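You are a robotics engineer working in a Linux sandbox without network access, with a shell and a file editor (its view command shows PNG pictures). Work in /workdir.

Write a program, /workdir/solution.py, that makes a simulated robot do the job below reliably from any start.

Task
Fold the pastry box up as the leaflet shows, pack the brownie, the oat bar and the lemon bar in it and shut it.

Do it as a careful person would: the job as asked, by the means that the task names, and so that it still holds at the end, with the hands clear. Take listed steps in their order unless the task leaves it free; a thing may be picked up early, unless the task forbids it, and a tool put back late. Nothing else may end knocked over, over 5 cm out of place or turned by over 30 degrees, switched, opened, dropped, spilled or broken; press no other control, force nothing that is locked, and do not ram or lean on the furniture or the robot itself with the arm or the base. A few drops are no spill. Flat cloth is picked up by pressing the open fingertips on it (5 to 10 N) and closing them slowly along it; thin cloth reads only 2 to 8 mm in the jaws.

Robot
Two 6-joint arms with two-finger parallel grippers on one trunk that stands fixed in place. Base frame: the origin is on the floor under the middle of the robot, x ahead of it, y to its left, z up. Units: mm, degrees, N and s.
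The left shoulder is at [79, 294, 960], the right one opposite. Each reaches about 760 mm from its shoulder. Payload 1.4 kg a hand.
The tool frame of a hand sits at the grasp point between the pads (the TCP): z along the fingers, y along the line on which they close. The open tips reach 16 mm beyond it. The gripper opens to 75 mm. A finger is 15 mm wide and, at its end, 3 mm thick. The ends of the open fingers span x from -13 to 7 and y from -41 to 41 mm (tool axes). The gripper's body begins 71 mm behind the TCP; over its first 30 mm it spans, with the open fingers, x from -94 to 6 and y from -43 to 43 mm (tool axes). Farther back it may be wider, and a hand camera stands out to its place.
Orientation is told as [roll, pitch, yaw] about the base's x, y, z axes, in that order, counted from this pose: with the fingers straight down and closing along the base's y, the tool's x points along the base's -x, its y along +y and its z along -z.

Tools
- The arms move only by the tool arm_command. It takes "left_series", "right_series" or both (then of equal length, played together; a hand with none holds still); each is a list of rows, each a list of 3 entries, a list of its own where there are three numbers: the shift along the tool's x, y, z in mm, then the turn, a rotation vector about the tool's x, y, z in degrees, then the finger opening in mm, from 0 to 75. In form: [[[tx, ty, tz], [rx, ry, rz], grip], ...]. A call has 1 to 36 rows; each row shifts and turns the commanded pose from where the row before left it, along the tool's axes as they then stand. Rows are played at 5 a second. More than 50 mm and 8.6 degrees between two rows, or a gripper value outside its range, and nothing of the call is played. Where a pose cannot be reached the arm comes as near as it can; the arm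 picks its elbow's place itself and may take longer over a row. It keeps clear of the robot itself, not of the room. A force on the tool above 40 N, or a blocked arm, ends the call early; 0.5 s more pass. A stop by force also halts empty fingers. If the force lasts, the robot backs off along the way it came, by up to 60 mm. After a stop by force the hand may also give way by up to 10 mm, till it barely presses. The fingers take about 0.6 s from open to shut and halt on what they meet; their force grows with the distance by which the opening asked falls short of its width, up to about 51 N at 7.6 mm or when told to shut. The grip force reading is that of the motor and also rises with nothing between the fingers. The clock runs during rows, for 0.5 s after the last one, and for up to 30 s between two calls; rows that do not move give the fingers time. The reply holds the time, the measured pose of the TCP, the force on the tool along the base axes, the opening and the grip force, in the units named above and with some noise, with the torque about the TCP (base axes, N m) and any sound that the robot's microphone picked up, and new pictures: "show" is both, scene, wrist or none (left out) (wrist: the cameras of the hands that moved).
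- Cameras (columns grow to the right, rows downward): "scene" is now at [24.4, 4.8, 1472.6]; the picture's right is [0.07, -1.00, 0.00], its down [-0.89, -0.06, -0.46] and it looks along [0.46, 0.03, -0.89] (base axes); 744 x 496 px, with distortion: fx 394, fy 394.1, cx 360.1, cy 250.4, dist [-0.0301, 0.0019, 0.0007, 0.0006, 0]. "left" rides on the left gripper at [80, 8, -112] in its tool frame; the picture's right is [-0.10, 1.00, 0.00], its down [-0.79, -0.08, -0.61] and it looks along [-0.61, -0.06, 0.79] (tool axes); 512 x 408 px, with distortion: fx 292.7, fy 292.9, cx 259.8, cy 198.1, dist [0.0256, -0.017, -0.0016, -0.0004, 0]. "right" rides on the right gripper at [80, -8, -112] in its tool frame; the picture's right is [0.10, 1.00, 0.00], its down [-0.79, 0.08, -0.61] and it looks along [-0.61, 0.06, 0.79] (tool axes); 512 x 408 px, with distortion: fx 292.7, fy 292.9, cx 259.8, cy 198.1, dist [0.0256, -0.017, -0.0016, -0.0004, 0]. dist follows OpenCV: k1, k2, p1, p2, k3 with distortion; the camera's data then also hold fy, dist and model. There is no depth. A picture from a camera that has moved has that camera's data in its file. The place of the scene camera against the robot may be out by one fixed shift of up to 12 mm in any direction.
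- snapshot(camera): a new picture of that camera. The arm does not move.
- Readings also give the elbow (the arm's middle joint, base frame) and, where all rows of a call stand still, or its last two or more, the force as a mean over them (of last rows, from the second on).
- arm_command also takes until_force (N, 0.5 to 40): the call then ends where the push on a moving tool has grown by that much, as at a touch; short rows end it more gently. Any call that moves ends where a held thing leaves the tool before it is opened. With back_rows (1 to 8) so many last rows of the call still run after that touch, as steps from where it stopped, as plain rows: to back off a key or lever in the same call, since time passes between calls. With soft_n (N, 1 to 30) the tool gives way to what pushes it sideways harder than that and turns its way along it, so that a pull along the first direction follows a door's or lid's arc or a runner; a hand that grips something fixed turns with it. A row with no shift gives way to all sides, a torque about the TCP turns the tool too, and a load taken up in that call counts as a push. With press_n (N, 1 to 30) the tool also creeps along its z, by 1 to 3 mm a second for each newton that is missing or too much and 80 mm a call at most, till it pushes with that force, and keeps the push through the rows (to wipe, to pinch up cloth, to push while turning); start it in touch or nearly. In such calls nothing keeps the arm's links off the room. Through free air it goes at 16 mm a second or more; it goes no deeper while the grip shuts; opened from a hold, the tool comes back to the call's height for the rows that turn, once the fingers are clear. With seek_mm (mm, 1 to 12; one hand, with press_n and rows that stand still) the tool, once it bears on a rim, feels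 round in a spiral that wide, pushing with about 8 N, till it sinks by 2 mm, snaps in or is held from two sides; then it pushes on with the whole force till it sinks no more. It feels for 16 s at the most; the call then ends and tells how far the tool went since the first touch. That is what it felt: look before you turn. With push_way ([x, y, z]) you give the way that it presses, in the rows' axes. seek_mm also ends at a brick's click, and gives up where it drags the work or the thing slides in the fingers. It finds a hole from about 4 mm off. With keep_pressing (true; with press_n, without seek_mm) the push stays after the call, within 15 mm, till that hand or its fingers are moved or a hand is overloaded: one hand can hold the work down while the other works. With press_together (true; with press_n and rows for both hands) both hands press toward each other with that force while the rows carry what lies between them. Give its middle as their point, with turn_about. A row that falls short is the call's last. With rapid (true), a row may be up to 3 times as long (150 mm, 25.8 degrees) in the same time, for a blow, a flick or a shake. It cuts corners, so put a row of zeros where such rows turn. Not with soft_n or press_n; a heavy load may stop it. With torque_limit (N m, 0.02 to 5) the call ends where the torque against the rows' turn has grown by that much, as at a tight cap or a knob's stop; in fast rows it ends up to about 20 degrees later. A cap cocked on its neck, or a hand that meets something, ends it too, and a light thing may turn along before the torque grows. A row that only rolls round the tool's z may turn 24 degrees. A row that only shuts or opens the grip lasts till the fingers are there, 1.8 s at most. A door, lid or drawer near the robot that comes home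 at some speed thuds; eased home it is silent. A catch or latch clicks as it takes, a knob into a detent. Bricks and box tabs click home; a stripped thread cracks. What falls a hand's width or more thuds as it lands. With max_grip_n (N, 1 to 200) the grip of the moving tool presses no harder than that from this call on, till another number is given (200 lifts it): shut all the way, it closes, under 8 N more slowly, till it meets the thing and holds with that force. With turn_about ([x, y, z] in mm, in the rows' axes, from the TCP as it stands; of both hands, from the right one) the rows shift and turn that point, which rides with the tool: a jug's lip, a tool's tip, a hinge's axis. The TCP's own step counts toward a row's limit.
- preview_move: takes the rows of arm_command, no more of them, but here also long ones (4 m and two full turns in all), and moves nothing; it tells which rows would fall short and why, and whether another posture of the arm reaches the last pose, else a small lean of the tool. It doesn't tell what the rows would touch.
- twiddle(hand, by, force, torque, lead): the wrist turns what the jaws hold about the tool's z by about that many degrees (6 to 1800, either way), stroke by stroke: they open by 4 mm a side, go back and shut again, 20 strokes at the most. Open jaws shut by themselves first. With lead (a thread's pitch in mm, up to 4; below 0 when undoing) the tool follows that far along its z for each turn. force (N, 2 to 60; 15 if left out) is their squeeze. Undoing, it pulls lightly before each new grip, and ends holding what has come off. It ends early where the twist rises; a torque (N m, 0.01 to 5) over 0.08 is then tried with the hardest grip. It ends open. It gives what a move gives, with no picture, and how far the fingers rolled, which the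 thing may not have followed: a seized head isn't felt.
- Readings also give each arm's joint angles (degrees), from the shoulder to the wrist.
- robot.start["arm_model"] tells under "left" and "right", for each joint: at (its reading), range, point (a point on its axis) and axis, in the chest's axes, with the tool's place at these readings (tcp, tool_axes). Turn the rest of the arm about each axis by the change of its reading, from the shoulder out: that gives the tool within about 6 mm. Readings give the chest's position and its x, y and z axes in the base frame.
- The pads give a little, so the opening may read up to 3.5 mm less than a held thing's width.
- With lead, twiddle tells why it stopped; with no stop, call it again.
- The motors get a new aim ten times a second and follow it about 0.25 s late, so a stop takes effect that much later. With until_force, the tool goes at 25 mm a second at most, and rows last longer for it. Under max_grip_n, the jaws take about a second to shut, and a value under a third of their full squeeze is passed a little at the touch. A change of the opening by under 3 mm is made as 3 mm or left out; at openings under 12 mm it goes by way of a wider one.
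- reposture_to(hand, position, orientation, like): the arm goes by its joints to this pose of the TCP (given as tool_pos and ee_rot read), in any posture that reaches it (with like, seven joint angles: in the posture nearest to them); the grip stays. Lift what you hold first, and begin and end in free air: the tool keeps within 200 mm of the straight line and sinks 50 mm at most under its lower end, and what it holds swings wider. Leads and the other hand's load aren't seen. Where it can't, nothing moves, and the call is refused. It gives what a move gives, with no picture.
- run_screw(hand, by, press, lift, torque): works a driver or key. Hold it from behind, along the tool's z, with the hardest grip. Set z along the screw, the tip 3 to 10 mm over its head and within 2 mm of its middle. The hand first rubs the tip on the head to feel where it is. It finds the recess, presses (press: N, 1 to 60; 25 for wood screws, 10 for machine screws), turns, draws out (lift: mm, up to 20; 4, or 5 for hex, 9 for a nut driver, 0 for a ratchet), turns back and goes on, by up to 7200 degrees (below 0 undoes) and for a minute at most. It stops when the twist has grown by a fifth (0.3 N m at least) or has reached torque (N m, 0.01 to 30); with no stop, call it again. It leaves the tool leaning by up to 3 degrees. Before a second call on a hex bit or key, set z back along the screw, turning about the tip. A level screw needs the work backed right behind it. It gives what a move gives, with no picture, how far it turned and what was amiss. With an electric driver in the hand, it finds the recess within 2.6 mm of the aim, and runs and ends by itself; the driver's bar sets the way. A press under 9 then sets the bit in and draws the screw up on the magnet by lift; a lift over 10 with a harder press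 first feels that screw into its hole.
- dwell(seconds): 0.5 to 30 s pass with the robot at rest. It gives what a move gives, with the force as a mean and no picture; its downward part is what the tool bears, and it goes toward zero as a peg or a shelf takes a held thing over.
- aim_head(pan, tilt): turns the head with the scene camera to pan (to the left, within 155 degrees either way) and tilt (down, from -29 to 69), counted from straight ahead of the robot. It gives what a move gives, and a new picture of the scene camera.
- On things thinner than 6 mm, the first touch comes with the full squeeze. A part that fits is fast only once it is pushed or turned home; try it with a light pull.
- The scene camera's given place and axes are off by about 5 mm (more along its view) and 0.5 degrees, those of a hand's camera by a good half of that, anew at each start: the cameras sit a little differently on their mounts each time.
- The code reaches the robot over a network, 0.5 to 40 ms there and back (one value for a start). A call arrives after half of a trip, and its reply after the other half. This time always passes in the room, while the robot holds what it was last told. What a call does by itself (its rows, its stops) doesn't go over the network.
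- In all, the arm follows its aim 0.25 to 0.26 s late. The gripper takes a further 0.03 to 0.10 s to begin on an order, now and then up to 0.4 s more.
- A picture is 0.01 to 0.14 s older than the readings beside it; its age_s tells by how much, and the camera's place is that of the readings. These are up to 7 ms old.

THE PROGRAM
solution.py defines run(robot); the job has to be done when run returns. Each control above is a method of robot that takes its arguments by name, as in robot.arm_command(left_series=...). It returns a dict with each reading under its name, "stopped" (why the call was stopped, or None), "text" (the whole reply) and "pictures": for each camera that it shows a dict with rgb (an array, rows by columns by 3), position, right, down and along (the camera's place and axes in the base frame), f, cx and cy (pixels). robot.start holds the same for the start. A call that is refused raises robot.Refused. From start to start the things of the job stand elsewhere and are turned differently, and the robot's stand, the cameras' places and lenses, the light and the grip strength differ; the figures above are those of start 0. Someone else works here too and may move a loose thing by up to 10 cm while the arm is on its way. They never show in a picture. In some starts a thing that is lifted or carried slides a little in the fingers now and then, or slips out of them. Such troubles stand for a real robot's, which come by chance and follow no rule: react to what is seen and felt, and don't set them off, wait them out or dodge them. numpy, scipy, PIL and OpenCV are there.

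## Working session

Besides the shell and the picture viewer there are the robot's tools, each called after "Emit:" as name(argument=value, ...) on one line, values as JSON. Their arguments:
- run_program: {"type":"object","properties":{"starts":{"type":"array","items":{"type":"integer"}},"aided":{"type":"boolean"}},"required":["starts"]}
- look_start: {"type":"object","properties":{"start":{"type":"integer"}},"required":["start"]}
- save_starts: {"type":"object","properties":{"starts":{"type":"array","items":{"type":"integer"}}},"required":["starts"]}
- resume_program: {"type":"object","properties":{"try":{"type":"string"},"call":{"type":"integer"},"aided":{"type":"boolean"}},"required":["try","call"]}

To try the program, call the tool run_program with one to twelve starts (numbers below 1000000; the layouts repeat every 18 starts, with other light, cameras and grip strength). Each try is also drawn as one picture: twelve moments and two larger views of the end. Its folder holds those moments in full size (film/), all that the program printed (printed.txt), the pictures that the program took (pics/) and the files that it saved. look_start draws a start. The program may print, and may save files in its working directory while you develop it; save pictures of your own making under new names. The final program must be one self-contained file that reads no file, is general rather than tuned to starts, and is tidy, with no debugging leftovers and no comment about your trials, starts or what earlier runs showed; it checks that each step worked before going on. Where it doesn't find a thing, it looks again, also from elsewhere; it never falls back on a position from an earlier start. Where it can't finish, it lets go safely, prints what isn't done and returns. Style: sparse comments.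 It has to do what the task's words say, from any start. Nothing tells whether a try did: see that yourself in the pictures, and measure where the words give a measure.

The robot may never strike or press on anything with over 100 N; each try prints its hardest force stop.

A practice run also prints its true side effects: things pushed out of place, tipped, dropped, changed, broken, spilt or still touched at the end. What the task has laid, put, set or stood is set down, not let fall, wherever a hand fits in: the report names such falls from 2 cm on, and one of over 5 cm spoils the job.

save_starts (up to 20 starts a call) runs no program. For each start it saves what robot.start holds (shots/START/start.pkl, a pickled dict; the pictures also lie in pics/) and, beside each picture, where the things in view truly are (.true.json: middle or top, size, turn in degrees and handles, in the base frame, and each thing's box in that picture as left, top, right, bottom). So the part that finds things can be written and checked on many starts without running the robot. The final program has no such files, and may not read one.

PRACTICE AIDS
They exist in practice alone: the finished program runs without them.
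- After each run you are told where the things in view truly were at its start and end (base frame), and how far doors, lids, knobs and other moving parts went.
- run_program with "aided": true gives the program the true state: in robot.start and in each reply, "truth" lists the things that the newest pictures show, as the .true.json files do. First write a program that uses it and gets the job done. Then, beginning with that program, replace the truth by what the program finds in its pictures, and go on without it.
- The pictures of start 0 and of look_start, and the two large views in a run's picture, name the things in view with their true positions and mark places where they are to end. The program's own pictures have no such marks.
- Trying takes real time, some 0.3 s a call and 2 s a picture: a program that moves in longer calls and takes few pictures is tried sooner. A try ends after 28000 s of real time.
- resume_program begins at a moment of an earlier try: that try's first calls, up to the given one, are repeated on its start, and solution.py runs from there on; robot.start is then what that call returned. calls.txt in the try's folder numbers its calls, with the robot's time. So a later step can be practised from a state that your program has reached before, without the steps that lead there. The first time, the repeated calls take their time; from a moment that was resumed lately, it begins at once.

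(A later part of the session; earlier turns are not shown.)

```bash
cd /workdir && cat src/g_survey.py src/h_cakes.py
```

```text
# ---------------------------------------------------------------- calibration on the flat blank

def finger_tip(view, guess):
    """The pixel of a dark fingertip that points up in the picture, in front of the card."""
    u, v = np.round(guess).astype(int)
    patch = cv2.GaussianBlur(view.rgb[v - 22:v + 30, u - 26:u + 27, 0].astype(np.float32), (0, 0), 0.6)
    bright, dark = np.median(patch[:20]), np.percentile(patch[-10:], 8)
    if dark > 0.65 * bright:
        return None
    cover = np.clip((bright - patch) / (bright - dark), 0, 1)
    solid = cv2.morphologyEx((cover > 0.5).astype(np.uint8), cv2.MORPH_OPEN, np.ones((3, 3), np.uint8))
    _, labels = cv2.connectedComponents(solid)
    low = labels[-1][labels[-1] > 0]
    if not len(low):
        return None
    finger = labels == np.bincount(low).argmax()
    top = np.flatnonzero(finger.any(1))[0]
    cover *= cv2.dilate(finger.astype(np.uint8), np.ones((5, 5), np.uint8))
    width = cover.sum(1)
    if not 4 < top < 38 or width[top + 3] > 12:
        return None
    row = np.interp(2.5, np.maximum.accumulate(width[top - 3:top + 4]), np.arange(top - 3, top + 4))
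    rows = slice(top, top + 3)
    column = (cover[rows] * np.arange(53)).sum() / cover[rows].sum()
    return vec(u - 26 + column, v - 22 + row)


def see_tips(hand, view, T, opening):
    """Fingertips that stand out against the card; T is the camera's pose in the box frame."""
    seen = []
    for point in [vec(6, 0, 16)] if opening < 4 else [vec(6, s * (opening / 2 + 0.9), 16) for s in (1, -1)]:
        guess = view.pixels(point, hand.lens)
        pixel = finger_tip(view, guess)
        around = view.rays(guess + lattice((-28, 0, 28), (-24, 0, 28))[:, :2], T)
        if pixel is not None and np.isfinite(card_distance(origin(T), around, {})).sum() > 7:
            seen.append((view, point, pixel))
    return seen


def fit_arm(hand):
    """Fits the arm's errors to its shots (read pose, camera's pose, whitening) and tips (view, point, pixel)."""
    if not hand.shots:
        return np.inf
    read, seen, whiten = (np.array(column) for column in zip(*hand.shots))

    def errors(x):
        hand.adopt(x)
        poses = whiten @ twist(inv(seen) @ hand.true(read) @ hand.mount)[..., None]
        pixels = [(view.pixels(point, hand.mount) - pixel) / 0.8 for view, point, pixel in hand.tips]
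        return np.concatenate([poses.ravel(), *pixels, x / hand.SPREAD])

    fit = least_squares(errors, hand.errors, loss='soft_l1', f_scale=3, x_scale=hand.SPREAD, max_nfev=10)
    hand.adopt(fit.x)
    return np.median(abs(fit.fun[:6 * len(read)]))


class Moved(Failed):
    pass


class Surveyor(Mover):
    """Finds the things in the room and calibrates the cameras and arms on the blank."""

    def survey(self):
        views = [self.view('scene')]
        rests = {'left': tip_at(vec(250, 380, 950), 15), 'right': tip_at(vec(200, -170, 950), 43)}
        for side in SIDE:
            self.fly(side, rests[side], 0)
        views = [self.turn_head(pan, 58) for pan in (40, 0)][::-1] + views
        self.eye = views[0].T
        for _ in range(3):
            self.map_room(views)
            self.clear_view(self.workspace())
            views = [self.look('scene')] + views
            if self.calibrate_head(views[0]):
                break
        else:
            raise Failed('could not find the blank')
        self.map_room(views)
        self.calibrate(8, 4)
        self.anchor([self.look('scene')] + views)
        self.calibrated_at = self.box

    def workspace(self):
        return apply(self.table, lattice(np.arange(-350, 541, 45), np.arange(20, 440, 45)))

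    def clear_view(self, points):
        points = points[~CHEST.hides(origin(self.eye), points)]
        for side in SIDE:
            if side not in self.busy:
                self.stand_aside(side, points)

    def map_room(self, views):
        for view in views:
            view.T = self.head_shift @ view.told @ self.head_error
        self.box, self.last_view = find_box(views, {}), views[0]
        plan = Plan(views)
        self.table, self.grey = find_table(plan, self.box)
        self.leaflet = find_leaflet(plan, origin(views[0].T), self.table, self.grey)
        self.blocks = furniture(self.table) + [leaflet_block(self.leaflet)]
        self.cakes = {}
        self.see_cakes(views)

    def card_on_ray(self, view, P):
        """How far beyond each point the view's ray through it meets the card."""
        eye, P = apply(inv(self.box), origin(view.T)), apply(inv(self.box), P)
        return card_distance(eye, unit(P - eye), self.angles) - norm(P - eye)

    def missing(self):
        return [name for name in CAKES if name not in self.cakes and name not in self.packed]

    def see_cakes(self, views):
        """Forgets the cakes that the first view shows to be gone, and looks for all that are missing."""
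        def on_top(P):
            Q = apply(inv(self.table), P)
            ok = (abs(Q[..., 0]) < TABLE_SIZE[0] / 2) & (Q[..., 1] > 0) & (Q[..., 1] < 520)
            ok &= ~self.blocks[-1].hides(origin(views[0].T), P, 10)
            ok[ok] = np.isinf(self.card_on_ray(views[0], P[ok]))
            return ok

        def in_tray(P):
            return (abs(apply(inv(self.box), P)[..., :2]) < 85).all(-1)

        for name, T in self.all_cakes().items():
            P = apply(T, lattice((-0.25, 0, 0.25), (-0.25, 0, 0.25), 1) * CAKES[name])
            P = P[views[0].sees(P) & (self.card_on_ray(views[0], P) > 0) & (self.card_on_ray(views[0], P - 15 * Z) > 0)]
            if len(P) > 4 and likeness(views[0], P, name, self.grey).mean() < 0.4:
                self.note('gone', name)
                (self.cakes if name in self.cakes else self.packed).pop(name)
        for name in self.missing():
            T, filled = find_cake(views, name, self.grey, on_top)
            if filled > 0.5:
                self.cakes[name] = T
            elif locked(self.angles):
                T, filled = find_cake(views[:1], name, self.grey, in_tray, CARD)
                if filled > 0.4 and in_tray(origin(T)):
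                    self.packed[name] = inv(self.box) @ T
            self.note('cake', name, T, filled)

    def seek_cakes(self):
        """Looks round for cakes that are missing."""
        for pan in (0, 35, -35):
            if self.missing():
                self.clear_view(self.workspace())
                self.see_cakes([self.turn_head(pan, 58)])
        self.turn_head(0, 58)
        if self.missing():
            raise Failed(f'cannot find the {self.missing()[0]}')

    def observe(self, loose=None, views=()):
        """Finds the box anew, with the loose angles (name: how far off it may be); views are hand pictures of it."""
        box = self.box
        for attempt in range(4):
            self.clear_view(apply(box, surface(self.angles, 60)) if attempt < 2 else self.workspace())
            views = [self.look('scene'), *(views if attempt == 0 else ())]
            if attempt:
                box = find_box(views, self.angles, self.box)
            angles = self.angles
            for name, spread in (loose or {}).items():
                angles = best_angles(views, box, angles, name, spread)
            box, angles, agree, expected = fit_box(views, box, angles, loose, reaches=(12, 8, 5, 3, 3))
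            self.note('observe', box, {n: angles[n] for n in loose or {}}, agree, expected, views)
            if agree > max(40, 0.55 * expected):
                self.box, self.angles, self.last_view = box, angles, views[0]
                self.see_cakes(views[:1])
                return
        raise Failed('lost sight of the box')

    def make_sure(self, side):
        """Raises if the box is no longer where it was last seen; where the arms hide it, that hand's camera tells."""
        def check(view):
            return fit_box([view], self.box, self.angles, spread=(3, 3, 1), reaches=(5, 3, 3))

        views = self.look('scene'), copy.copy(self.last_view)
        views[0].arms = views[1].arms = views[0].arms + views[1].arms
        (now, _, agree, _), (then, _, expected, _) = map(check, views)
        distance, angle = apart(now, then)
        moved = agree < 0.5 * expected or distance > 3 or angle > 1.2
        self.note('sure', distance, angle, agree, expected)
        if expected < 40:
            _, _, agree, expected = check(self.look(side))
            self.note('sure by hand', agree, expected)
            moved = agree < 0.25 * expected - 8
        if moved:
            raise Moved('the box has been moved')

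    def calibrate_head(self, view):
        """Fits the scene camera's error and the blank's place to one picture of the blank."""
        box = find_box([view], {})
        T, whiten, count = locate_camera(view, inv(box) @ view.T, {}, (4, 3))

        def errors(x):
            seen = box @ move(x[0], x[1], 0) @ turn(Z, x[2]) @ T
            return np.r_[whiten @ twist(inv(seen) @ view.told @ nudge(x[3:])), x[3:] / (7, 7, 9, 0.5, 0.5, 0.5)]

        if count >= 120:
            self.head_error = nudge(least_squares(errors, np.zeros(9)).x[3:])
        return count >= 120

    def calibration_poses(self, side, count):
        """Free poses from which the hand's camera sees much of the blank, as different as may be."""
        hand = self.hands[side]
        x, y = combinations((-50, 0, 50), range(-150, 231, 55)).T[..., None]
        swivel, pitch, roll, height = np.array([(0, 0, 0, 70), (55, 0, 0, 70), (-55, 0, 0, 70), (0, 35, 0, 70), (30, 10, 28, 70),
                                                (-30, 10, -28, 70), (0, 18, 0, 85), (35, 25, -20, 85), (-35, 25, 20, 85),
                                                (0, 38, 0, 150), (25, 35, -15, 150), (-25, 35, 15, 150)]).T
        centre = apply(self.box, vec(x, y, 0))
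        R = attitude(heading(side, centre) + swivel, pitch, roll)
        ray = apply(R, vec(-0.35, 0, 0.94))
        camera = centre + ray * ((height + 120) / ray[..., 2])[..., None]
        T = (frame(camera) @ R @ move(-80, 0, 112))[centre[:, 0, 0] > 215].reshape(-1, 4, 4)
        T = T[(self.margin(side, T, 75, tips=True) > 24) & (hand.joints(T)[:, 1] > -20)]
        q = hand.joints(T) * (2, 2, 1, 1, 1, 0.5)
        far = norm(origin(T) - origin(self.box)) / 5 + (T[:, 2, 3] - TABLE) / 3
        chosen = list(far.argsort()[:1])
        while len(chosen) < min(count, len(T)):
            chosen.append((norm(q[:, None] - q[chosen]).min(1) - 0.5 * far).argmax())
        return T[sorted(set(chosen), key=lambda i: q[i, 5])]

    def calibrate(self, count, tips):
        """Takes so many pictures of the blank with each hand and fits the arm to all that it has taken."""
        for side in SIDE:
            hand = self.hands[side]
            for attempt in range(4):
                earlier, before = list(hand.shots), self.box
                misfit = self.take_shots(side, count + attempt)
                self.observe()
                distance, angle = apart(before, self.box)
                self.note('calibrated', side, len(hand.shots), len(hand.tips), misfit, hand.errors)
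                if distance > 1.5 or angle > 0.4 or misfit > 1.2:
                    hand.shots = earlier
                    hand.adopt(0 * hand.errors)
                    fit_arm(hand)
                elif len(hand.shots) - len(earlier) > count / 2 and len(hand.tips) >= tips:
                    break
            else:
                raise Failed(f'could not calibrate the {side} arm')

    def take_shots(self, side, count):
        hand, misfit = self.hands[side], np.inf
        poses = self.calibration_poses(side, count)
        self.stand_aside(OTHER[side], avoid=hand.spheres(poses, 75))
        for i, pose in enumerate(poses[self.free_margin(side, poses, 75) > 12]):
            self.fly(side, pose, 75 * (i % 2))
            view = self.look(side)
            guesses = [(0, 0)] if hand.shots else [(0, 0), (4, 0), (-4, 0), (0, 4), (0, -4)]
            T, whiten, points = max((locate_camera(view, inv(self.box) @ view.T @ turn(X, a) @ turn(Y, b), self.angles) for a, b in guesses),
                                    key=lambda found: found[2])
            if points >= 60:
                hand.shots.append((view.read, self.box @ T, whiten))
                hand.tips += see_tips(hand, view, T, self.opening(side))
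                misfit = fit_arm(hand)
        return misfit

    def anchor(self, views):
        """Moves the scene camera's frame onto the robot's, as the arms tell it."""
        shift = np.mean([hand.errors[10:12] for hand in self.hands.values()], 0)
        self.head_shift = move(*-shift, 0)
        for hand in self.hands.values():
            hand.adopt(np.r_[hand.errors[:10], hand.errors[10:12] - shift, hand.errors[12:]])
            hand.shots = [(read, self.head_shift @ seen, whiten) for read, seen, whiten in hand.shots]
        self.map_room(views)

    def note(self, *words):
        pass
# ---------------------------------------------------------------- moving the cakes

def grasps(name, rough):
    """Poses of a hand that holds a cake, in the cake's frame, and their costs.

    Pitch adds to the reach; rough grasps add more by taking the cake at its near end or askew.
    """
    length, width, _ = CAKES[name]
    yaws = range(0, 360, 90 if length == width else 180)
    yaw, pitch = combinations(yaws, (0, 12, 24, 33, 41)).T
    poses, cost = turn(Z, yaw) @ tip_at(vec(0.35 * pitch - 11, 0, 4.5), 0, pitch, point=TOE), pitch / 8
    if not rough:
        return poses, cost
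    yaw, pitch, skew = combinations(yaws, (33, 44, 50, 55), np.linspace(-1, 1, 5) * (18 if length == width else 28)).T
    s, c = sind(abs(skew)), cosd(skew)
    x = np.interp(pitch, (44, 55), (18, 10)) + (width * s - length * c) / 2
    y = np.sign(skew) * (width / c + 2 * x * s / c - length * s - width * c) / 4
    more = turn(Z, yaw - skew) @ tip_at(vec(x, y, np.interp(pitch, (50, 55), (5, 9))), 0, pitch, point=TOE)
    return join(poses, more), np.r_[cost, 12 + pitch / 8 + abs(skew) / 3]


def cake_points(name, T):
    return apply(T, combinations((-0.5, -0.17, 0.17, 0.5), (-0.5, 0, 0.5), (0.3, 1)) * CAKES[name])


def slots(name):
    """Places for a cake in the tray, clear of the lid's wings and flap, and their costs: corners are best."""
    x, y, yaw = combinations(np.linspace(-1, 1, 13), np.linspace(-1, 1, 13), (0, 90, 180, 270)).T
    play = (76, 74) - np.where(yaw[:, None] % 180 == 0, CAKES[name][:2], CAKES[name][1::-1]) / 2
    return move(x * play[:, 0], 6 + y * play[:, 1], CARD) @ turn(Z, yaw), ((1 - abs(vec(x, y))) * play).sum(1) / 3


class Carrier(Surveyor):
    """Moves cakes out of the way and into the box."""

    def cake_room(self, name, T):
        """How far a cake at T keeps from the standing card and the other cakes."""
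        card = surface(self.angles, 16)
        points = [apply(self.box, card[card[:, 2] > 8]), [(0, 0, 0)]]
        points += [cake_points(other, pose) for other, pose in self.all_cakes().items() if other != name]
        return cake_block(name, T).distance(np.vstack(points)).min(-1)

    def grasp_margins(self, side, name, T, grips, opening):
        poses = up(vec(0, 25, 65 if T[0, 2, 3] > TABLE + 1 else 35)) @ (T[:, None] @ grips)[:, :, None]
        return np.minimum(self.margin(side, poses, opening, self.box, self.angles, [name]).min(-1), 15)

    def best_move(self, name, targets, cost):
        """The hand and the grasp for taking a cake to one of the targets, and that target."""
        grips, effort = grasps(name, rough=len(targets) and targets[0, 2, 3] < TABLE + 1)
        room = np.minimum(1.5 * self.cake_room(name, targets) - 6, 15)
        best = np.argsort(cost - 1.5 * room + 1000 * (room <= 0))[:min(1200, (room > 0).sum())]
        targets, cost, room = targets[best], cost[best], room[best]
        moves = []
        for side in SIDE:
            pick = self.grasp_margins(side, name, self.cakes[name][None], grips, 75)[0]
            for i in np.argsort(effort - pick + 1000 * (pick <= 0))[:min(8, (pick > 0).sum(), len(targets))]:
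                margin = np.minimum(self.grasp_margins(side, name, targets, grips[i:i + 1], CAKES[name][1] + 12)[:, 0], room)
                score = np.where(margin > 0, 1.5 * margin + pick[i] - cost - effort[i], -np.inf)
                moves.append((score.max(), side, grips[i], targets[score.argmax()]))
        best = max(moves, key=lambda found: found[0], default=[-np.inf])
        return best[1:] if np.isfinite(best[0]) else None

    def free_places(self, name, card):
        """Places on the table for a cake, and their distances from the blank and from the card's points."""
        u, v, yaw = combinations(range(-480, 500, 24), range(55, 420, 24), range(0, 180, 30)).T
        T = self.table @ move(u, v, 0) @ turn(Z, yaw)
        T = T[(norm(origin(T) - (150, 0, TABLE)) < 620) & (self.room_gap(origin(T)[:, None] + 20 * Z, 0) > 50)]
        gap = cake_block(name, T).distance(np.vstack([card, apply(self.box, surface(self.angles))]) * (1, 1, 0) + TABLE * Z).min(-1)
        T, gap = T[gap > 22], gap[gap > 22]
        return join(T, T @ turn(Z, 180)), np.tile(gap, 2)

    def park(self, name, card=np.zeros((0, 3))):
        """Sets a cake down where it is easy to take, clear of the card's points; one out of reach is turned instead."""
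        T, gap = self.free_places(name, card)
        handy = np.max([self.grasp_margins(side, name, T[:len(T) // 2], grasps(name, False)[0][1::5], 75).max(1) for side in SIDE], 0)
        cost = norm(origin(T) - origin(self.cakes[name])) / 25 - np.minimum(gap, 110 if len(card) else 50) / 4
        cost -= np.tile(handy.clip(-60), 2) * (0.2 if len(card) else 1)
        if self.carry(name, T, cost):
            return
        centre = origin(self.cakes[name])
        lanes = np.vstack([centre + np.arange(60, 230, 20)[:, None] * unit((shoulder_of(side) - centre) * (1, 1, 0)) for side in SIDE])
        for other, pose in self.cakes.items():
            if other != name and cake_block(other, pose).distance(lanes).min() < 18:
                return self.park(other, np.vstack([card, lanes]))
        self.turn_cake(name)

    def nearest_first(self):
        return sorted(self.cakes, key=lambda name: norm(origin(self.cakes[name])[:2]))

    def pack(self, name):
        places, cost = slots(name)
        if self.carry(name, self.box @ places, cost):
            self.packed[name] = inv(self.box) @ self.cakes.pop(name)
            self.observe()
        else:
            self.park(name)

    def table_shade(self, view, centre):
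        ring = centre + lattice(range(-120, 121, 8), range(-120, 121, 8))
        shades = shade_of(sample(view.colour, view.pixels(ring[view.sees(ring)])))
        shades = shades[shades[:, 0] > np.median(shades[:, 0]) - 0.7]
        return np.median(shades[shades[:, 1] <= np.percentile(shades[:, 1], 35)], 0)

    def look_closely(self, name):
        """Finds a cake anew with a hand's camera."""
        near = origin(self.cakes[name])
        swivel, pitch, distance = combinations((0, 30, -30, 60, -60), (0, 10, 20, 30, 40), (90, 130, 170)).T
        choices = []
        for side in SIDE:
            T = frame(near) @ attitude(heading(side, near) + swivel, pitch) @ frame(-TIP - distance[:, None] * vec(-0.4, 0, 0.92))
            margin = self.margin(side, T, 75, self.box, self.angles, tips=True)
            cost = 3 * np.maximum(20 - margin, 0) + abs(swivel) / 15 + pitch / 4 + distance / 10 + norm(near - shoulder_of(side)) / 30
            choices.append((cost.min(), side, T[cost.argmin()]))
        _, side, T = min(choices, key=lambda choice: choice[0])
        self.stand_aside(OTHER[side], avoid=self.hands[side].spheres(T, 75))
        self.fly(side, T, 75)
        view = self.look(side)
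        T, filled = find_cake([view], name, self.table_shade(view, near), lambda P: norm(P - near) < 60)
        self.note('close', name, T, origin(T) - near, filled, view)
        if filled < 0.45:
            del self.cakes[name]
            raise Moved(f'the {name} has been moved')
        self.cakes[name] = T
        self.studied[name] = T

    def come_to(self, side, name, T, opening):
        """Takes a hand to T and makes sure that the cake has stayed where it was."""
        self.stand_aside(OTHER[side], avoid=self.hands[side].spheres(T, opening))
        self.fly(side, T, opening)
        view, cake = self.look(side), self.cakes[name]
        P = apply(cake, lattice((-0.25, 0, 0.25), (-0.25, 0, 0.25), 0.6) * CAKES[name])
        P = P[view.sees(P)]
        alike = likeness(view, P, name, self.table_shade(view, origin(cake))).mean() if len(P) > 2 else 1
        self.note('still', name, len(P), alike, view)
        if alike < 0.3:
            del self.cakes[name]
            raise Moved(f'the {name} has been moved')
        self.busy[side] = None

    def turn_cake(self, name):
        """Pushes a far cake at one end so that it turns toward the hand."""
        length, width, _ = CAKES[name]
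        yaw, end, most = combinations(range(0, 360, 90 if length == width else 180), (1, -1), (30, 45, 60, 80)).T[..., None]
        along = end * (length / 2 - 9)
        pivot = move(-(length ** 2 + width ** 2) / 13 / along, 0, 0)
        cakes = self.cakes[name] @ turn(Z, yaw) @ pivot @ turn(Z, end * (np.linspace(0, 1, 16) * (most + 18) - 18)) @ inv(pivot)
        tips = origin(cakes @ move(along, -width / 2 - 2, 0))
        room = np.minimum(self.cake_room(name, cakes[:, -1]), self.room_gap(cake_points(name, cakes[:, -1]), 0))
        grips, effort = grasps(name, True)
        then = np.max([(self.grasp_margins(side, name, cakes[:, -1], grips, 75) - effort / 2).max(1) for side in SIDE], 0)
        choices = []
        for side, swivel, pitch in itertools.product(SIDE, (0, 20, -20), (48, 55)):
            way = heading(side, tips[:, :1]) + swivel
            paths = tip_at(tips + 13 * Z, way, pitch)
            margin = self.margin(side, join(up(30) @ paths[:, :1], paths), 0, self.box, self.angles, [name]).min(1)
            facing = cosd(yaw_of(cakes) + 90 - way)[:, 3:].min(1)
            score = np.min([margin, 2 * room, 12 * (facing + 0.6)], 0).clip(None, 10)
            score = np.where(score > 0, score + then - most[:, 0] / 10, -np.inf)
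            choices.append((score.max(), side, paths[score.argmax()], cakes[score.argmax(), -1]))
        score, side, path, cake = max(choices, key=lambda choice: choice[0])
        if not np.isfinite(score):
            raise Failed(f'cannot reach the {name}')
        self.note('turn', name, side, self.cakes[name], cake, score)
        self.come_to(side, name, up(30) @ path[0], 0)
        self.go(side, join(up(vec(20, 12, 6, 2)) @ path[0], path, path[-1]))
        self.cakes[name] = cake
        self.go(side, up(vec(0, 2, 10, 20, 35)) @ back_off(path[-1], vec(4, 10, 14, 16, 16)))
        del self.busy[side]

    def carry(self, name, targets, cost):
        """Takes a cake to the best of the targets; tells whether it could reach one."""
        if self.studied.get(name) is not self.cakes[name]:
            self.look_closely(name)
        found = self.best_move(name, targets, cost)
        if found is None:
            return False
        side, grip, target = found
        T = self.cakes[name] @ grip
        self.note('carry', name, side, self.cakes[name], target, apply(grip, TOE), np.degrees(np.arccos(-grip[2, 2])))
        self.stand_aside(OTHER[side], avoid=self.hands[side].spheres(line(T, up(60) @ target @ grip, 60, 30), 75))
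        self.come_to(side, name, up(35) @ T, 75)
        self.go(side, up(vec(30, 24, 18, 13, 8, 4, 1, 0)) @ T)
        self.go(side, T, [0] * 12, max_grip_n=4)
        self.note('gripped', self.opening(side), self.squeeze(side))
        self.load = side, name, grip
        if not self.holds_cake():
            raise Failed(f'missed the {name}')
        self.go(side, up(vec(3, 8, 14, 18)) @ T, carrying=True)
        self.set_down(target)
        return True

    def set_down(self, target):
        side, name, grip = self.load
        lift = 70 if target[2, 3] > TABLE + 1 else 18
        self.fly(side, up(lift) @ target @ grip)
        self.go(side, up(np.r_[np.arange(lift, 8, -8), 5, 2, 0, -1, -1]) @ target @ grip, carrying=True)
        self.note('lowered', self.opening(side))
        if not self.holds_cake():
            raise Slipped(f'lost the {name}')
        self.set_grip(side, self.opening(side) + 12, 4)
        self.cakes[name], self.load = target, None
        self.go(side, up(np.linspace(4, max(lift, 35), 6)) @ target @ grip)
        del self.busy[side]

    def holds_cake(self):
        side, name, _ = self.load
        return self.opening(side) > CAKES[name][1] - 8

    def load_margin(self, T):
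        """How much room the carried cake has with the hand at T."""
        _, name, grip = self.load
        cake = T @ inv(grip)
        P = cake_points(name, cake)
        return 2 * np.min([self.cake_room(name, cake), self.room_gap(P, 0), CHEST.distance(P).min(-1), P[..., 2].min(-1) - TABLE - 11], 0)
```

```bash
cd /workdir && cat src/i_plan.py
```

```text
# ---------------------------------------------------------------- choosing how and where to work

def jaws(inner, lean, opening, flip, skew=0):
    """In a crease's frame: a hand across it with the inner fingertip at inner, leaning in over the base."""
    return frame(inner) @ turn(X, lean) @ move(0, opening / 2, 0) @ attitude(90 + 90 * flip) @ turn(Y, skew) @ frame(-TIP)


def inner_tip(opening, flip):
    return TIP + vec(0, flip * (opening / 2 + 1.5), 0)


def by_faces(x, y, way, flip, skew=0):
    """In a panel's frame: a hand that holds it by its faces, the fingers pointing that way."""
    return move(x, y, 0) @ turn(Z, way) @ turn(Y, 90) @ turn(Z, 90 * flip) @ turn(Y, skew) @ frame(-TIP)


def ramp(force, rows, more=0):
    return np.minimum(np.arange(1, rows + more + 1) / rows, 1)[:, None] * force


FRONT = turn(Z, 180)
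SLANTS = np.array([(0, 0), (0, 50), (0, -50), (15, 0), (15, 45), (15, -45), (30, 0), (42, 0)], float)


def finger_on(side, P, slant):
    """Shut fingers with their toe on P; slant holds their pitch and how far the hand is swung off the arm's line."""
    return tip_at(P, heading(side, P) + slant[..., 1], slant[..., 0], point=TOE)


class Step:
    """Something that one hand does to the box, while a helper may hold it.

    Each option has a cost and a few telling poses in the box frame; shape gives the box's angles at these.
    """
    helper, bearing = None, vec(0, 0, 0)

    def sketch(self, options, cost, poses, openings, shape, touch):
        self.options, self.cost, self.poses, self.openings = options, np.ravel(cost), poses, np.array(openings, float)
        self.shape, self.touch = shape, touch

    def swept(self):
        """Points that the raised card passes through."""
        size = self.poses.shape[:2]
        P = np.vstack([surface({name: np.broadcast_to(angle, size)[i, k] for name, angle in self.shape.items()}, 36)
                       for i in (0, -1) for k in range(size[1])])
        return np.unique(P[P[:, 2] > 15].round(), axis=0)


class Finger:
    """A helper that holds the box down with a fingertip on one of the spots."""
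    opening, touch = 0, ()

    def __init__(self, angles, x, y):
        self.shape, self.spots = dict(angles), lattice(x, y, CARD)
        self.cost = (norm(self.spots - self.spots[0])[:, None] / 40 + SLANTS[:, 0] / 15).ravel()

    def poses(self, side, boxes):
        return back_off(finger_on(side, apply(boxes, self.spots)[:, :, None], SLANTS).reshape(len(boxes), -1, 1, 4, 4), (25, 0))

    def take(self, job, side, option):
        job.press(side, self.poses(side, job.box[None])[0, option, 1], 18)

    def leave(self, job, side):
        job.go(side, up(vec(2, 8)) @ job.pose(side))
        job.withdraw(side, 22)


class WallGrip:
    """A helper that holds the locked tray by its front wall."""
    opening, touch = 16, ('front', 'top', 'inner', 'near front ear', 'far front ear')
    options = combinations((0, 35, -35), (1, -1), (0, 15, -15, 30, -30))
    cost = abs(options[:, 0]) / 15 + abs(options[:, 2]) / 6

    def __init__(self, shape):
        along, flip, skew = self.options.T
        self.shape, self.grips = shape, FRONT @ jaws(vec(along, 88.7, 28), 0, 9.5, flip, skew)

    def poses(self, side, boxes):
        return boxes[:, None, None] @ tipped(self.shape.get('tilt', 0)) @ self.grips[:, None]

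    def take(self, job, side, option):
        T = job.box @ self.grips[option]
        job.approach(side, T, 30, 45)
        job.go(side, T, [0] * 4, max_grip_n=200)
        job.busy[side] = T
        job.note('wall', job.opening(side))
        if not 6 < job.opening(side) < 13:
            raise Failed('missed the front wall')

    def leave(self, job, side):
        job.set_grip(side, 26)
        job.withdraw(side, 45)


class Planner(Carrier):
    """Picks hands, options and the box's place for the steps, and moves the box there."""
    doubted = ()

    def rate(self, step, boxes, breadth=1):
        """For each place of the box: the margin of the best choice, its cost, hand and option, and the helper's option."""
        each, choices, places = np.arange(len(boxes)), [], boxes[:, None, None]
        P = apply(boxes, step.swept)
        room = np.min([CHEST.distance(P).min(-1) - 4, self.room_gap(P, 0) - 8, self.inland(apply(boxes, step.bearing)) - 15], 0)
        for side in SIDE:
            margins = self.margin(side, places @ step.poses, step.openings, places, step.shape, step.touch).min(-1)
            margins = np.minimum(margins, room.clip(None, ROOMY)[:, None])
            for option in np.argsort(step.cost - margins - 50 * (margins > 0))[:, :breadth if step.helper else 1].T:
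                margin, cost, hold = margins[each, option], step.cost[option], np.zeros(len(boxes), int)
                live = margin > 0
                if step.helper and live.any():
                    busy = self.hands[side].spheres(boxes[live, None] @ step.poses[option[live]], step.openings)
                    gap, hold[live] = self.rate_helper(OTHER[side], step.helper, boxes[live], busy)
                    margin[live], cost[live] = np.minimum(margin[live], gap), cost[live] + step.helper.cost[hold[live]]
                choices.append((margin, cost, np.full(len(boxes), side), option, hold))
        best = np.argmax([margin - cost + 50 * (margin > 0) for margin, cost, *_ in choices], 0)
        return [np.array(column)[best, each] for column in zip(*choices)]

    def rate_helper(self, side, helper, boxes, busy):
        """For each box, the margin of the helper's best option while the other arm takes up the busy spheres, and that option."""
        T = helper.poses(side, boxes)
        margin = self.margin(side, T, helper.opening, boxes[:, None, None], helper.shape, helper.touch).min(-1)
        i, j = np.nonzero(margin > 0)
        S = self.hands[side].spheres(T[i, j], helper.opening)
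        for k in range(busy.shape[1]):
            margin[i, j] = np.minimum(margin[i, j], arm_gap(S[:, min(k, S.shape[1] - 1)], busy[i, k]) - ARMS_APART)
        best = (np.minimum(margin, ROOMY) - helper.cost + 50 * (margin > 0)).argmax(1)
        return margin[np.arange(len(boxes)), best], best

    def can(self, step):
        return self.rate(step, self.box[None], 3)[0][0] > 1

    def box_margin(self, boxes):
        """How well the box keeps on the table and clear of the other things."""
        P = apply(boxes, surface(self.angles))
        inland = self.inland(apply(boxes, vec(0, (0, 80), 0))).min(-1)
        return np.min([self.room_gap(P, 0) - 8, self.cake_gap(P, 0) - 10, CHEST.distance(P).min(-1) - 12, inland - 35], 0)

    @contextlib.contextmanager
    def without_cakes(self):
        cakes, self.cakes = self.cakes, {}
        try:
            yield cakes
        finally:
            self.cakes = cakes

    def best_place(self, steps):
        """The place for the box that suits the first step and as many of the next as may be; cakes can be moved."""
        rng = np.random.default_rng(1)
        boxes = join(self.box, on_table(*rng.uniform((230, -200, -25), (560, 260, 85), (6000, 3)).T))
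        with self.without_cakes() as cakes:
            least = np.minimum(self.box_margin(boxes) + 8, ROOMY)
            P = apply(boxes, surface(self.angles, 60))
            liking = rng.uniform(0, 4, len(boxes)) + 6 * (np.arange(len(boxes)) == 0)
            liking -= sum(3 * (cake_block(name, T).distance(P).min(-1) < 30) for name, T in cakes.items())
            passed = 0
            for step in steps:
                order = np.argsort(-least - liking)[:(least > (8 if passed else 2)).sum()]
                margins = np.zeros(0)
                while len(margins) < len(order) and (margins > 15).sum() < (40 if step.helper else 300):
                    margins = np.r_[margins, self.rate(step, boxes[order[len(margins):len(margins) + 60]])[0]]
                if not (margins > (8 if passed else 3)).any():
                    break
                order, passed = order[:len(margins)], passed + 1
                boxes, least, liking = boxes[order], np.minimum(least[order], margins), liking[order]
        self.note('place', passed, len(steps), least.max(), (least > 8).sum(), boxes[(least + liking).argmax()])
        if not passed:
            raise Failed(f'found no place to fold the {steps[0].name}')
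        return boxes[(least + liking).argmax()]

    def box_way(self, goal):
        """Poses for the box on its way to the goal, 5 mm apart."""
        def travel(d):
            return norm(d * (1, 1, 4))

        start = vec(*origin(self.box)[:2], yaw_of(self.box))
        end = vec(*origin(goal)[:2], start[2] + wrap(yaw_of(goal) - start[2]))
        way, margins = self.find_way(start, end, lambda x: self.box_margin(on_table(*np.moveaxis(x, -1, 0))), travel, vec(30, 30, 10))
        return join(self.box, on_table(*self.paced(way, margins, travel, 5).T))

    def clear_way(self, goal, spare):
        """Parks the cakes that lie on the box's way, or within spare of its goal."""
        def in_way(name):
            gaps = cake_block(name, self.cakes[name]).distance(way * (1, 1, 0) + TABLE * Z).min(-1)
            return gaps[0] < spare or gaps.min() < min(14, gaps[-1] - 3)

        with self.without_cakes():
            way = apply(self.box_way(goal)[::-4], surface(self.angles, 48))
        for _ in range(6):
            name = next(filter(in_way, self.nearest_first()), None)
            if name is None:
                return
            self.park(name, way.reshape(-1, 3)[::3])

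    def slide(self, goal):
        """Drags the blank toward the goal with a fingertip of each hand, as far as they reach."""
        boxes = self.box_way(goal)
        flat = lattice((-125, -60, 0, 60, 125), (-190, -125, -60, 0, 60, 125, 190, 250, 310), CARD)
        eye = vec(0, 50, 1e5)
        flat = flat[abs(card_distance(eye, unit(flat - eye), self.angles) - norm(flat - eye)) < 0.5]
        while len(boxes) > 1:
            keys = boxes[np.linspace(0, len(boxes) - 1, 6).astype(int)]
            picks = []
            for side in SIDE:
                T = finger_on(side, np.swapaxes(apply(keys, flat), 0, 1)[:, None], SLANTS[:, None])
                margin = np.minimum(self.margin(side, T, 0, keys, self.angles).min(-1), 15) - SLANTS[:, 0] / 12
                spot = np.flatnonzero(margin.max(1) > 2)
                slant = margin[spot].argmax(1)
                picks.append((flat[spot], SLANTS[slant], margin[spot, slant], self.hands[side].spheres(T[spot, slant], 0)))
            (a, _, room_a, arm_a), (b, _, room_b, arm_b) = picks
            if len(a) and len(b):
                room = np.minimum(np.minimum(room_a[:, None], room_b), arm_gap(arm_a[:, None], arm_b).min(-1) - ARMS_APART)
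                score = room + np.minimum(norm(a[:, None] - b), 300) / 20 - 100 * (room < 2)
                if score.max() > 0:
                    break
            boxes = boxes[:len(boxes) * 2 // 3]
        else:
            raise Failed('found no hold to slide the box by')
        paths = {}
        for side, (spots, slants, _, _), i in zip(SIDE, picks, np.unravel_index(score.argmax(), score.shape)):
            paths[side] = finger_on(side, apply(boxes, spots[i]), slants[i])
        self.note('slide', len(boxes), boxes[-1], room.flat[score.argmax()])
        for side in SIDE:
            self.stand_aside(side, avoid=self.hands[OTHER[side]].spheres(paths[OTHER[side]][:1], 0))
        for side in SIDE:
            self.press(side, paths[side][0], 8)
        self.make_sure('right')
        self.box = boxes[-1]
        self.rub(paths)
        for side in SIDE:
            self.withdraw(side, 30)
        self.observe()

    def rub(self, paths):
        """Takes pressing fingertips along their paths, pushing on as hard as it takes for them to keep up."""
        ways = {side: unit(np.gradient(apply(path, TOE), axis=0) + 1e-9) for side, path in paths.items()}
        push, last = dict.fromkeys(SIDE, 4.0), len(paths['left']) - 1
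        for rows in np.array_split(np.arange(last + 1), last // 6 + 1) + [[last] * 3] * 4:
            self.play({side: self.hands[side].leaning(paths[side][rows], push[side] * ways[side][rows] - 8 * Z, TOE) for side in SIDE})
            lags = {side: (apply(paths[side][rows[-1]], TOE) - apply(self.pose(side), TOE)) @ ways[side][rows[-1]] for side in SIDE}
            push = {side: np.clip(push[side] + 0.22 * lags[side], 0, 11) for side in SIDE}
            if rows[-1] == last and max(lags.values()) < 2.5:
                break
        self.note('rubbed', push, lags)
        self.play({side: join(self.hands[side].leaning(path[-1], -4 * Z, TOE), up(vec(0, 6)) @ path[-1]) for side, path in paths.items()})

    def drag(self, goal):
        """Drags the locked tray toward the goal by its front wall, as far as one hand reaches."""
        boxes, grip, best = self.box_way(goal), WallGrip(self.angles), []
        for side in SIDE:
            margin = self.margin(side, grip.poses(side, boxes)[:, :, 0], 16, boxes[:, None], self.angles, grip.touch)
            least = np.minimum.accumulate(margin)
            count = (least > 3).sum(0)
            score = 5 * count + np.minimum(least[count - 1, np.arange(len(count))], 15) - grip.cost
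            best.append((score.max(), side, score.argmax(), count[score.argmax()]))
        _, side, option, count = max(best)
        if count < 2:
            raise Failed('found no hold to drag the box by')
        path = boxes[:count] @ grip.grips[option]
        self.note('drag', side, count, len(boxes), boxes[count - 1])
        self.stand_aside(OTHER[side], avoid=self.hands[side].spheres(path[::4], 16))
        grip.take(self, side, option)
        self.box, self.busy[side] = boxes[count - 1], None
        self.go(side, join(path, path[-1]))
        grip.leave(self, side)
        self.observe()

    def approach(self, side, T, opening, distance=30, check=True):
        """Flies a hand to a place behind T, makes sure that the box is still there, and goes in along the fingers."""
        self.fly(side, back_off(T, distance), opening)
        if check:
            self.make_sure(side)
        self.busy[side] = None
        self.go(side, back_off(T, [d for d in (70, 55, 42, 30, 20, 13, 8, 4, 1.5, 0) if d < distance]))

    def press(self, side, T, force):
        self.approach(side, T, 0, 25, check=False)
        self.go(side, T, force=ramp(-force * Z, 5, 1), point=TOE)

    def place_for(self, steps):
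        """Moves the box until the first step can be done, and as many of the next as may be."""
        goal = self.best_place(steps)
        for _ in range(5):
            distance, angle = apart(self.box, goal)
            there = distance < 20 and angle < 6
            if there and self.calibrated_at is not None and max(apart(self.box, self.calibrated_at) * vec(1, 3)) > 80:
                self.calibrated_at = None
                with contextlib.suppress(Failed):
                    self.calibrate(5, 0)
            if there and self.can(steps[0]):
                return
            with self.without_cakes():
                cramped = there and self.can(steps[0])
            self.clear_way(goal, 110 if cramped else 25)
            if not cramped:
                (self.drag if locked(self.angles) else self.slide)(goal)
        raise Failed('could not move the box into reach')

    def perform(self, step):
        (margin,), _, (side,), (option,), (hold,) = self.rate(step, self.box[None], 3)
        self.note(type(step).__name__, step.name, side, step.options[option], margin)
        other, self.doubted = OTHER[side], step.touch
        if step.helper:
            self.stand_aside(side, avoid=self.hands[other].spheres(step.helper.poses(other, self.box[None])[0, hold], 0))
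            step.helper.take(self, other, hold)
        else:
            self.stand_aside(other, avoid=self.hands[side].spheres(self.box @ step.poses[option], step.openings))
        loose = step.do(self, side, *step.options[option])
        views = [self.look(side)]
        if other in self.busy:
            step.helper.leave(self, other)
        self.observe(loose, views)
        self.doubted = ()
```

```bash
cd /workdir && cat src/j_tray.py
```

```text
# ---------------------------------------------------------------- folding the tray
# Card springs back: a crease keeps about 0.63 of what it was bent beyond its first 11 degrees.

def kept(angle):
    return max(0.63 * (angle - 11), 0)


def on_panel(along, angle, r, n=0):
    """In a crease's frame: the point r out on its panel and n over it."""
    return vec(along, r * cosd(angle) - n * sind(angle), r * sind(angle) + n * cosd(angle))


WIDTH = {'far side': 55.3, 'near side': 55.3, 'inner': 53.5}
SPAN = {'far side': 60, 'near side': 60, 'inner': 20}


class Pinch(Step):
    """Takes a lying panel between crease and edge and rolls it up as far as the grip lasts."""

    def __init__(self, angles, name):
        self.name, self.start, self.crease = name, angles.get(name, 0), hinge(angles, name)
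        self.after = {**angles, name: 33}
        options = combinations(np.linspace(-SPAN[name], SPAN[name], 5), (1, -1), (40, 48, 58))
        along, flip, top = options.T[..., None]
        lean = top * (0, 0, 0.5, 1)
        self.sketch(options, abs(along) / 20 + (58 - top) / 2, back_off(self.pose(along, flip, lean, 62), (30, 0, 0, 0)), 62,
                    {**angles, name: self.start + lean}, with_children([name]))

    def pose(self, along, flip, lean, opening):
        return self.crease @ jaws(on_panel(along, lean, 1, CARD / 2), lean - np.degrees(2.7 / opening), opening, flip)

    def do(self, job, side, along, flip, top):
        width, press = WIDTH[self.name] * cosd(self.start) - 1, -22 * Z

        def pose(lean, opening=width):
            return job.box @ self.pose(along, flip, lean, opening)

        job.approach(side, pose(0, width + 7), width + 7)
        job.go(side, pose(0, width + 7), force=ramp(press, 5, 2))
        job.go(side, pose(0, width + vec(4, 0, 0, 0, 0, 0)), width - 7, press, max_grip_n=14)
        lean, top, rate = 0, min(top, round(67 - self.start)), 0.25 if self.start < 10 else 0.5
        while lean < top and job.squeeze(side) > 2.5:
            leans = np.arange(lean, min(top, lean + 4) + 0.01, rate)[1:] if lean else np.arange(1.0, 8)
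            job.go(side, pose(leans), force=press, point=TIP + (inner_tip(width, flip) - TIP) * np.minimum(leans / 3, 1)[:, None])
            lean = leans[-1]
        held = job.squeeze(side) > 2.5
        job.note('pinched', lean, held, job.opening(side))
        job.angles[self.name] = max(self.start, kept(self.start + lean - (0 if held else 4)))
        if held:
            job.wait(4)
            leans = np.arange(lean, 0.45 * lean, -3)
            job.go(side, pose(leans), force=press, point=inner_tip(width, flip))
            lean = leans[-1]
        job.go(side, up(vec(0, 3, 3, 3, 3)) @ pose(lean), [width - 7] * 2 + [width + 10])
        job.withdraw(side, 35)
        return {self.name: 6}


def squeeze_pose(crease, along, flip, opening):
    return crease @ jaws(vec(along, -1.5, CARD / 2), 0, opening, flip)


def squeeze_up(job, side, name, along, flip):
    """Shuts the jaws on a propped panel, which stands it upright between them."""
    crease = job.box @ hinge(job.angles, name)
    wide = min(71, WIDTH[name] * cosd(job.angles[name]) + 9)
    job.approach(side, squeeze_pose(crease, along, flip, wide), wide + 3, 30 + 25 * sind(job.angles[name]))
    job.go(side, squeeze_pose(crease, along, flip, wide), force=ramp(-12 * Z, 3), point=inner_tip(wide, flip))
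    openings = np.r_[np.linspace(wide, 3, int(wide / 3.2) + 2), 3, 3]
    job.go(side, squeeze_pose(crease, along, flip, openings), openings, -12 * Z, inner_tip(openings, flip), max_grip_n=30)
    job.note('squeezed', job.opening(side))
    if 7 < job.opening(side) < 32:
        job.set_grip(side, 0, 4, max_grip_n=200)
    if job.opening(side) > 9:
        raise Failed(f'the {name} did not stand up')


def clamp(job, side, T, name):
    job.go(side, T, [0] * 4, max_grip_n=200)
    job.note('clamped', job.opening(side))
    if not 0.8 < job.opening(side) < 7:
        raise Failed(f'missed the {name}')


class Fold(Step):
    """Takes a propped side by its faces and bends it well past upright."""
    TOP = 152

    def __init__(self, angles, name):
        self.name, self.crease, self.after = name, hinge(angles, name), {**angles, name: 84}
        options = combinations(np.linspace(-60, 60, 5), (1, -1), (0, -12, 12, -24, 24, -36, 36))
        along, flip, skew = options.T[..., None]
        poses = join(back_off(squeeze_pose(self.crease, along, flip, vec(64, 64, 3)), (40, 0, 0)),
                     back_off(self.pose(along, flip, skew, vec(88, 120, self.TOP)), (50, 0, 0)))
        self.sketch(options, abs(along) / 20 + abs(skew) / 4, poses, (64, 64, 3, 30, 3, 3),
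                    {**angles, name: vec(35, 35, 90, 88, 120, self.TOP)}, with_children([name]))

    def pose(self, along, flip, skew, angle, r=15):
        return self.crease @ turn(X, angle) @ by_faces(along, r, -90, flip, skew)

    def do(self, job, side, along, flip, skew):
        def pose(angle):
            return job.box @ self.pose(along, flip, skew, angle)

        squeeze_up(job, side, self.name, along, flip)
        job.angles[self.name] = kept(90)
        job.go(side, job.box @ self.pose(along, flip, skew * np.r_[0, 0, np.linspace(0, 1, 7)], 90, np.r_[3, 8, [15] * 7]), 6)
        clamp(job, side, pose(90), self.name)
        angles = np.linspace(90, self.TOP, 16)
        job.go(side, pose(angles), force=-Z * (1 + (angles[:, None] - 90) / 20))
        job.wait(8)
        job.go(side, pose(np.linspace(self.TOP, 88, 12)))
        job.angles[self.name] = 84
        job.set_grip(side, 30)
        job.withdraw(side, 52)
        return {self.name: 6}


def outward(name):
    """Along a flap's crease, +1 or -1: toward an ear's top or a wing's front end."""
    return np.sign(PANELS[name].outline[:, 0].mean())


class Ear(Step):
    """Takes an ear by its faces from above and turns it in, in two strokes if the wrist can't do it in one."""

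    def __init__(self, angles, name):
        self.name, self.before, self.side = name, dict(angles), PANELS[name].parent
        self.start, self.after = angles.get(name, 0), {**angles, name: 83}
        self.helper = Finger(angles, (0, -50, 50), (30, -20, 70, -65, 125, -125, 185, 240))
        options = combinations((1, -1), (0, 12, -12, 24, -24), (142, 130) if self.start > 20 else (142, 130, 110, 90, 70), (0, 14))
        flip, skew, top, lead = options.T[..., None]
        turned = self.start + lead + (top - self.start - lead) * (0, 0, 0.5, 1)
        self.sketch(options, abs(skew) / 4 + (142 - top) / 4 + 6 * (top < 130) + lead / 3,
                    back_off(self.pose(flip, skew, turned), (30, 0, 0, 0)), (34, 34, 3, 3), self.folds(turned), [name, self.side])

    def folds(self, angle):
        lean = self.before[self.side]
        return {**self.before, self.name: angle, self.side: np.interp(angle - self.start, (0, 20), (lean, min(lean, 83)))}

    def pose(self, flip, skew, angle):
        s = outward(self.name)
        return unfold(self.folds(angle))[self.name] @ by_faces(39 * s, 34, 90 + 90 * s, flip, skew)

    def do(self, job, side, flip, skew, top, lead):
        angles = np.linspace(self.start + lead, top, int((top - self.start) / 6) + 2)
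        path = job.box @ self.pose(flip, skew, angles)
        job.approach(side, path[0], 36)
        clamp(job, side, path[0], self.name)
        job.go(side, path)
        job.wait(8)
        job.note('turned', job.opening(side))
        job.angles[self.name] = max(kept(top), self.start)
        job.go(side, path[angles > kept(top) - 4][::-1])
        job.set_grip(side, 24)
        job.withdraw(side, 32)
        return {self.name: 8}


class Lift(Step):
    """Takes the propped inner wall by its faces and raises the front wall with it."""
    name = 'front wall'

    def __init__(self, angles):
        self.helper, self.after = Finger(angles, (0, -45, 45), (50, 70, 25, 0)), {**angles, 'front': 41, 'top': 0, 'inner': 32}
        options = combinations((0, 20, -20), (1, -1), (0, 14, -14, 28, -28))
        along, flip, skew = options.T[..., None]
        poses = join(back_off(squeeze_pose(hinge({}, 'inner'), along, flip, vec(60, 60)), (35, 0)),
                     back_off(self.pose(along, flip, skew, vec(0, 90, 45)), (0, 0, 35)))
        shape = {**angles, 'front': vec(0, 0, 0, 90, 45), 'top': vec(0, 0, 45, 0, 10), 'inner': vec(35, 35, 45, 0, 35)}
        self.sketch(options, abs(along) / 10 + abs(skew) / 4, poses, (60, 60, 3, 3, 40), shape, FRONT_PANELS)

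    def pose(self, along, flip, skew, angle, r=35):
        return unfold({'front': angle, 'top': (90 - angle) / 2, 'inner': (90 - angle) / 2})['inner'] @ by_faces(along, r, -90, flip, skew)

    def do(self, job, side, along, flip, skew):
        def pose(angle):
            return job.box @ self.pose(along, flip, skew, angle)

        squeeze_up(job, side, 'inner', along, flip)
        job.go(side, job.box @ self.pose(along, flip, skew * vec(0, 0, 0.2, 0.5, 0.8, 1), 0, vec(3, 8, 15, 22, 29, 35)), 6)
        clamp(job, side, pose(0), 'inner wall')
        angles = np.linspace(0, 90, 21)
        pull = 2.5 * vec(0, sind(angles), cosd(angles)) * np.minimum(angles / 20, 1)[:, None]
        job.go(side, pose(angles), force=pull @ job.box[:3, :3].T)
        job.wait(6)
        job.note('lifted', job.opening(side))
        job.go(side, pose(np.linspace(90, 45, 9)))
        job.angles = self.after
        job.set_grip(side, 40)
        job.withdraw(side, 35)
        return {'front': 8}


class Lock(Step):
    """Turns the inner wall over the ears with open jaws and presses its tabs home with the palm."""
    name, bearing = 'inner wall', vec(0, -93, 0)
    PALM = vec(-94, 0, -64)
    # The inner fingertip's distance from the base's middle and its height, then lean, opening, share of the skew and rows.
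    SWEEP = np.array([(190, 78, 0, 45, 0, 0), (100, 88, 0, 45, 0, 11), (80, 86, -12, 58, 0, 5), (66, 78, -25, 58, 0, 5),
                      (60, 66, -25, 48, 0, 5), (58, 56, -18, 43, 0, 5), (57, 49, -12.4, 42, 0, 5), (60, 38, -9, 38.5, 0.23, 7),
                      (66, 30, -3.6, 32, 0.64, 7), (72, 26, 0, 26, 1, 7)])

    def __init__(self, angles):
        self.helper = Finger(angles, (0, -45, 45), (50, 70, 25, 125))
        self.after = {**angles, **dict.fromkeys(WALLS, 90)}
        options = combinations((45, 60, 72), (1, -1), (22, 18))
        along, flip, skew = options.T[..., None]
        shape = {**angles, 'front': vec(41, 41, 90, 90), 'top': vec(0, 0, 20, 80), 'inner': vec(32, 32, 60, 95)}
        self.sketch(options, (along - 45) / 8 + (22 - skew), self.pose(along, flip, skew, *self.SWEEP[[0, 0, 3, 9], :5].T),
                    (45, 45, 58, 26), shape, FRONT_PANELS)

    def pose(self, along, flip, skew, y, z, lean, opening, share):
        return FRONT @ jaws(vec(along * flip, y, z - 2.1 * (22 - skew) * share), lean, opening, flip, skew * share)

    def do(self, job, side, along, flip, skew):
        keys = through(self.SWEEP[:, :5], self.SWEEP[1:, 5].astype(int))
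        path = job.box @ self.pose(along, flip, skew, *keys)
        job.fly(side, path[0], 45)
        job.make_sure(side)
        job.busy[side] = None
        job.go(side, path, keys[3], ramp(job.box[:3, :3] @ vec(0, 1.5, -2), 12, len(path) - 12))
        job.angles.update(front=51, top=31, inner=70)
        job.heard = ''

        def press(*keys):
            force, opening = through(keys, 8)
            width = np.maximum(opening, 9.5)
            job.go(side, job.box @ self.pose(along, flip, skew, 98.3 - width, 24, 0, width, 1), opening, -force[:, None] * Z, self.PALM)
            job.note('pressed', keys[-1], job.opening(side), job.heard)

        press((0, 26), (12, 26))
        self.helper.leave(job, OTHER[side])
        force, opening = 12, 26
        for attempt in range(7):
            try:
                press((force, opening), (20, opening / 2 + 3), (20, 6))
                force, opening = min(28 + attempt, 33), 19 if attempt % 3 == 0 else 14
                press((20, 6), (force, opening), (force, opening))
            except Stopped:
                force, opening = 5, job.opening(side)
            if job.heard.count('click') >= 2:
                job.angles = self.after
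                break
        press((force, opening), (0, opening), (0, 24 if locked(job.angles) else 45))
        job.go(side, up(vec(5, 15, 30, 45)) @ job.hands[side].aim)
        del job.busy[side]
        return {} if locked(job.angles) else {'front': 15}
```

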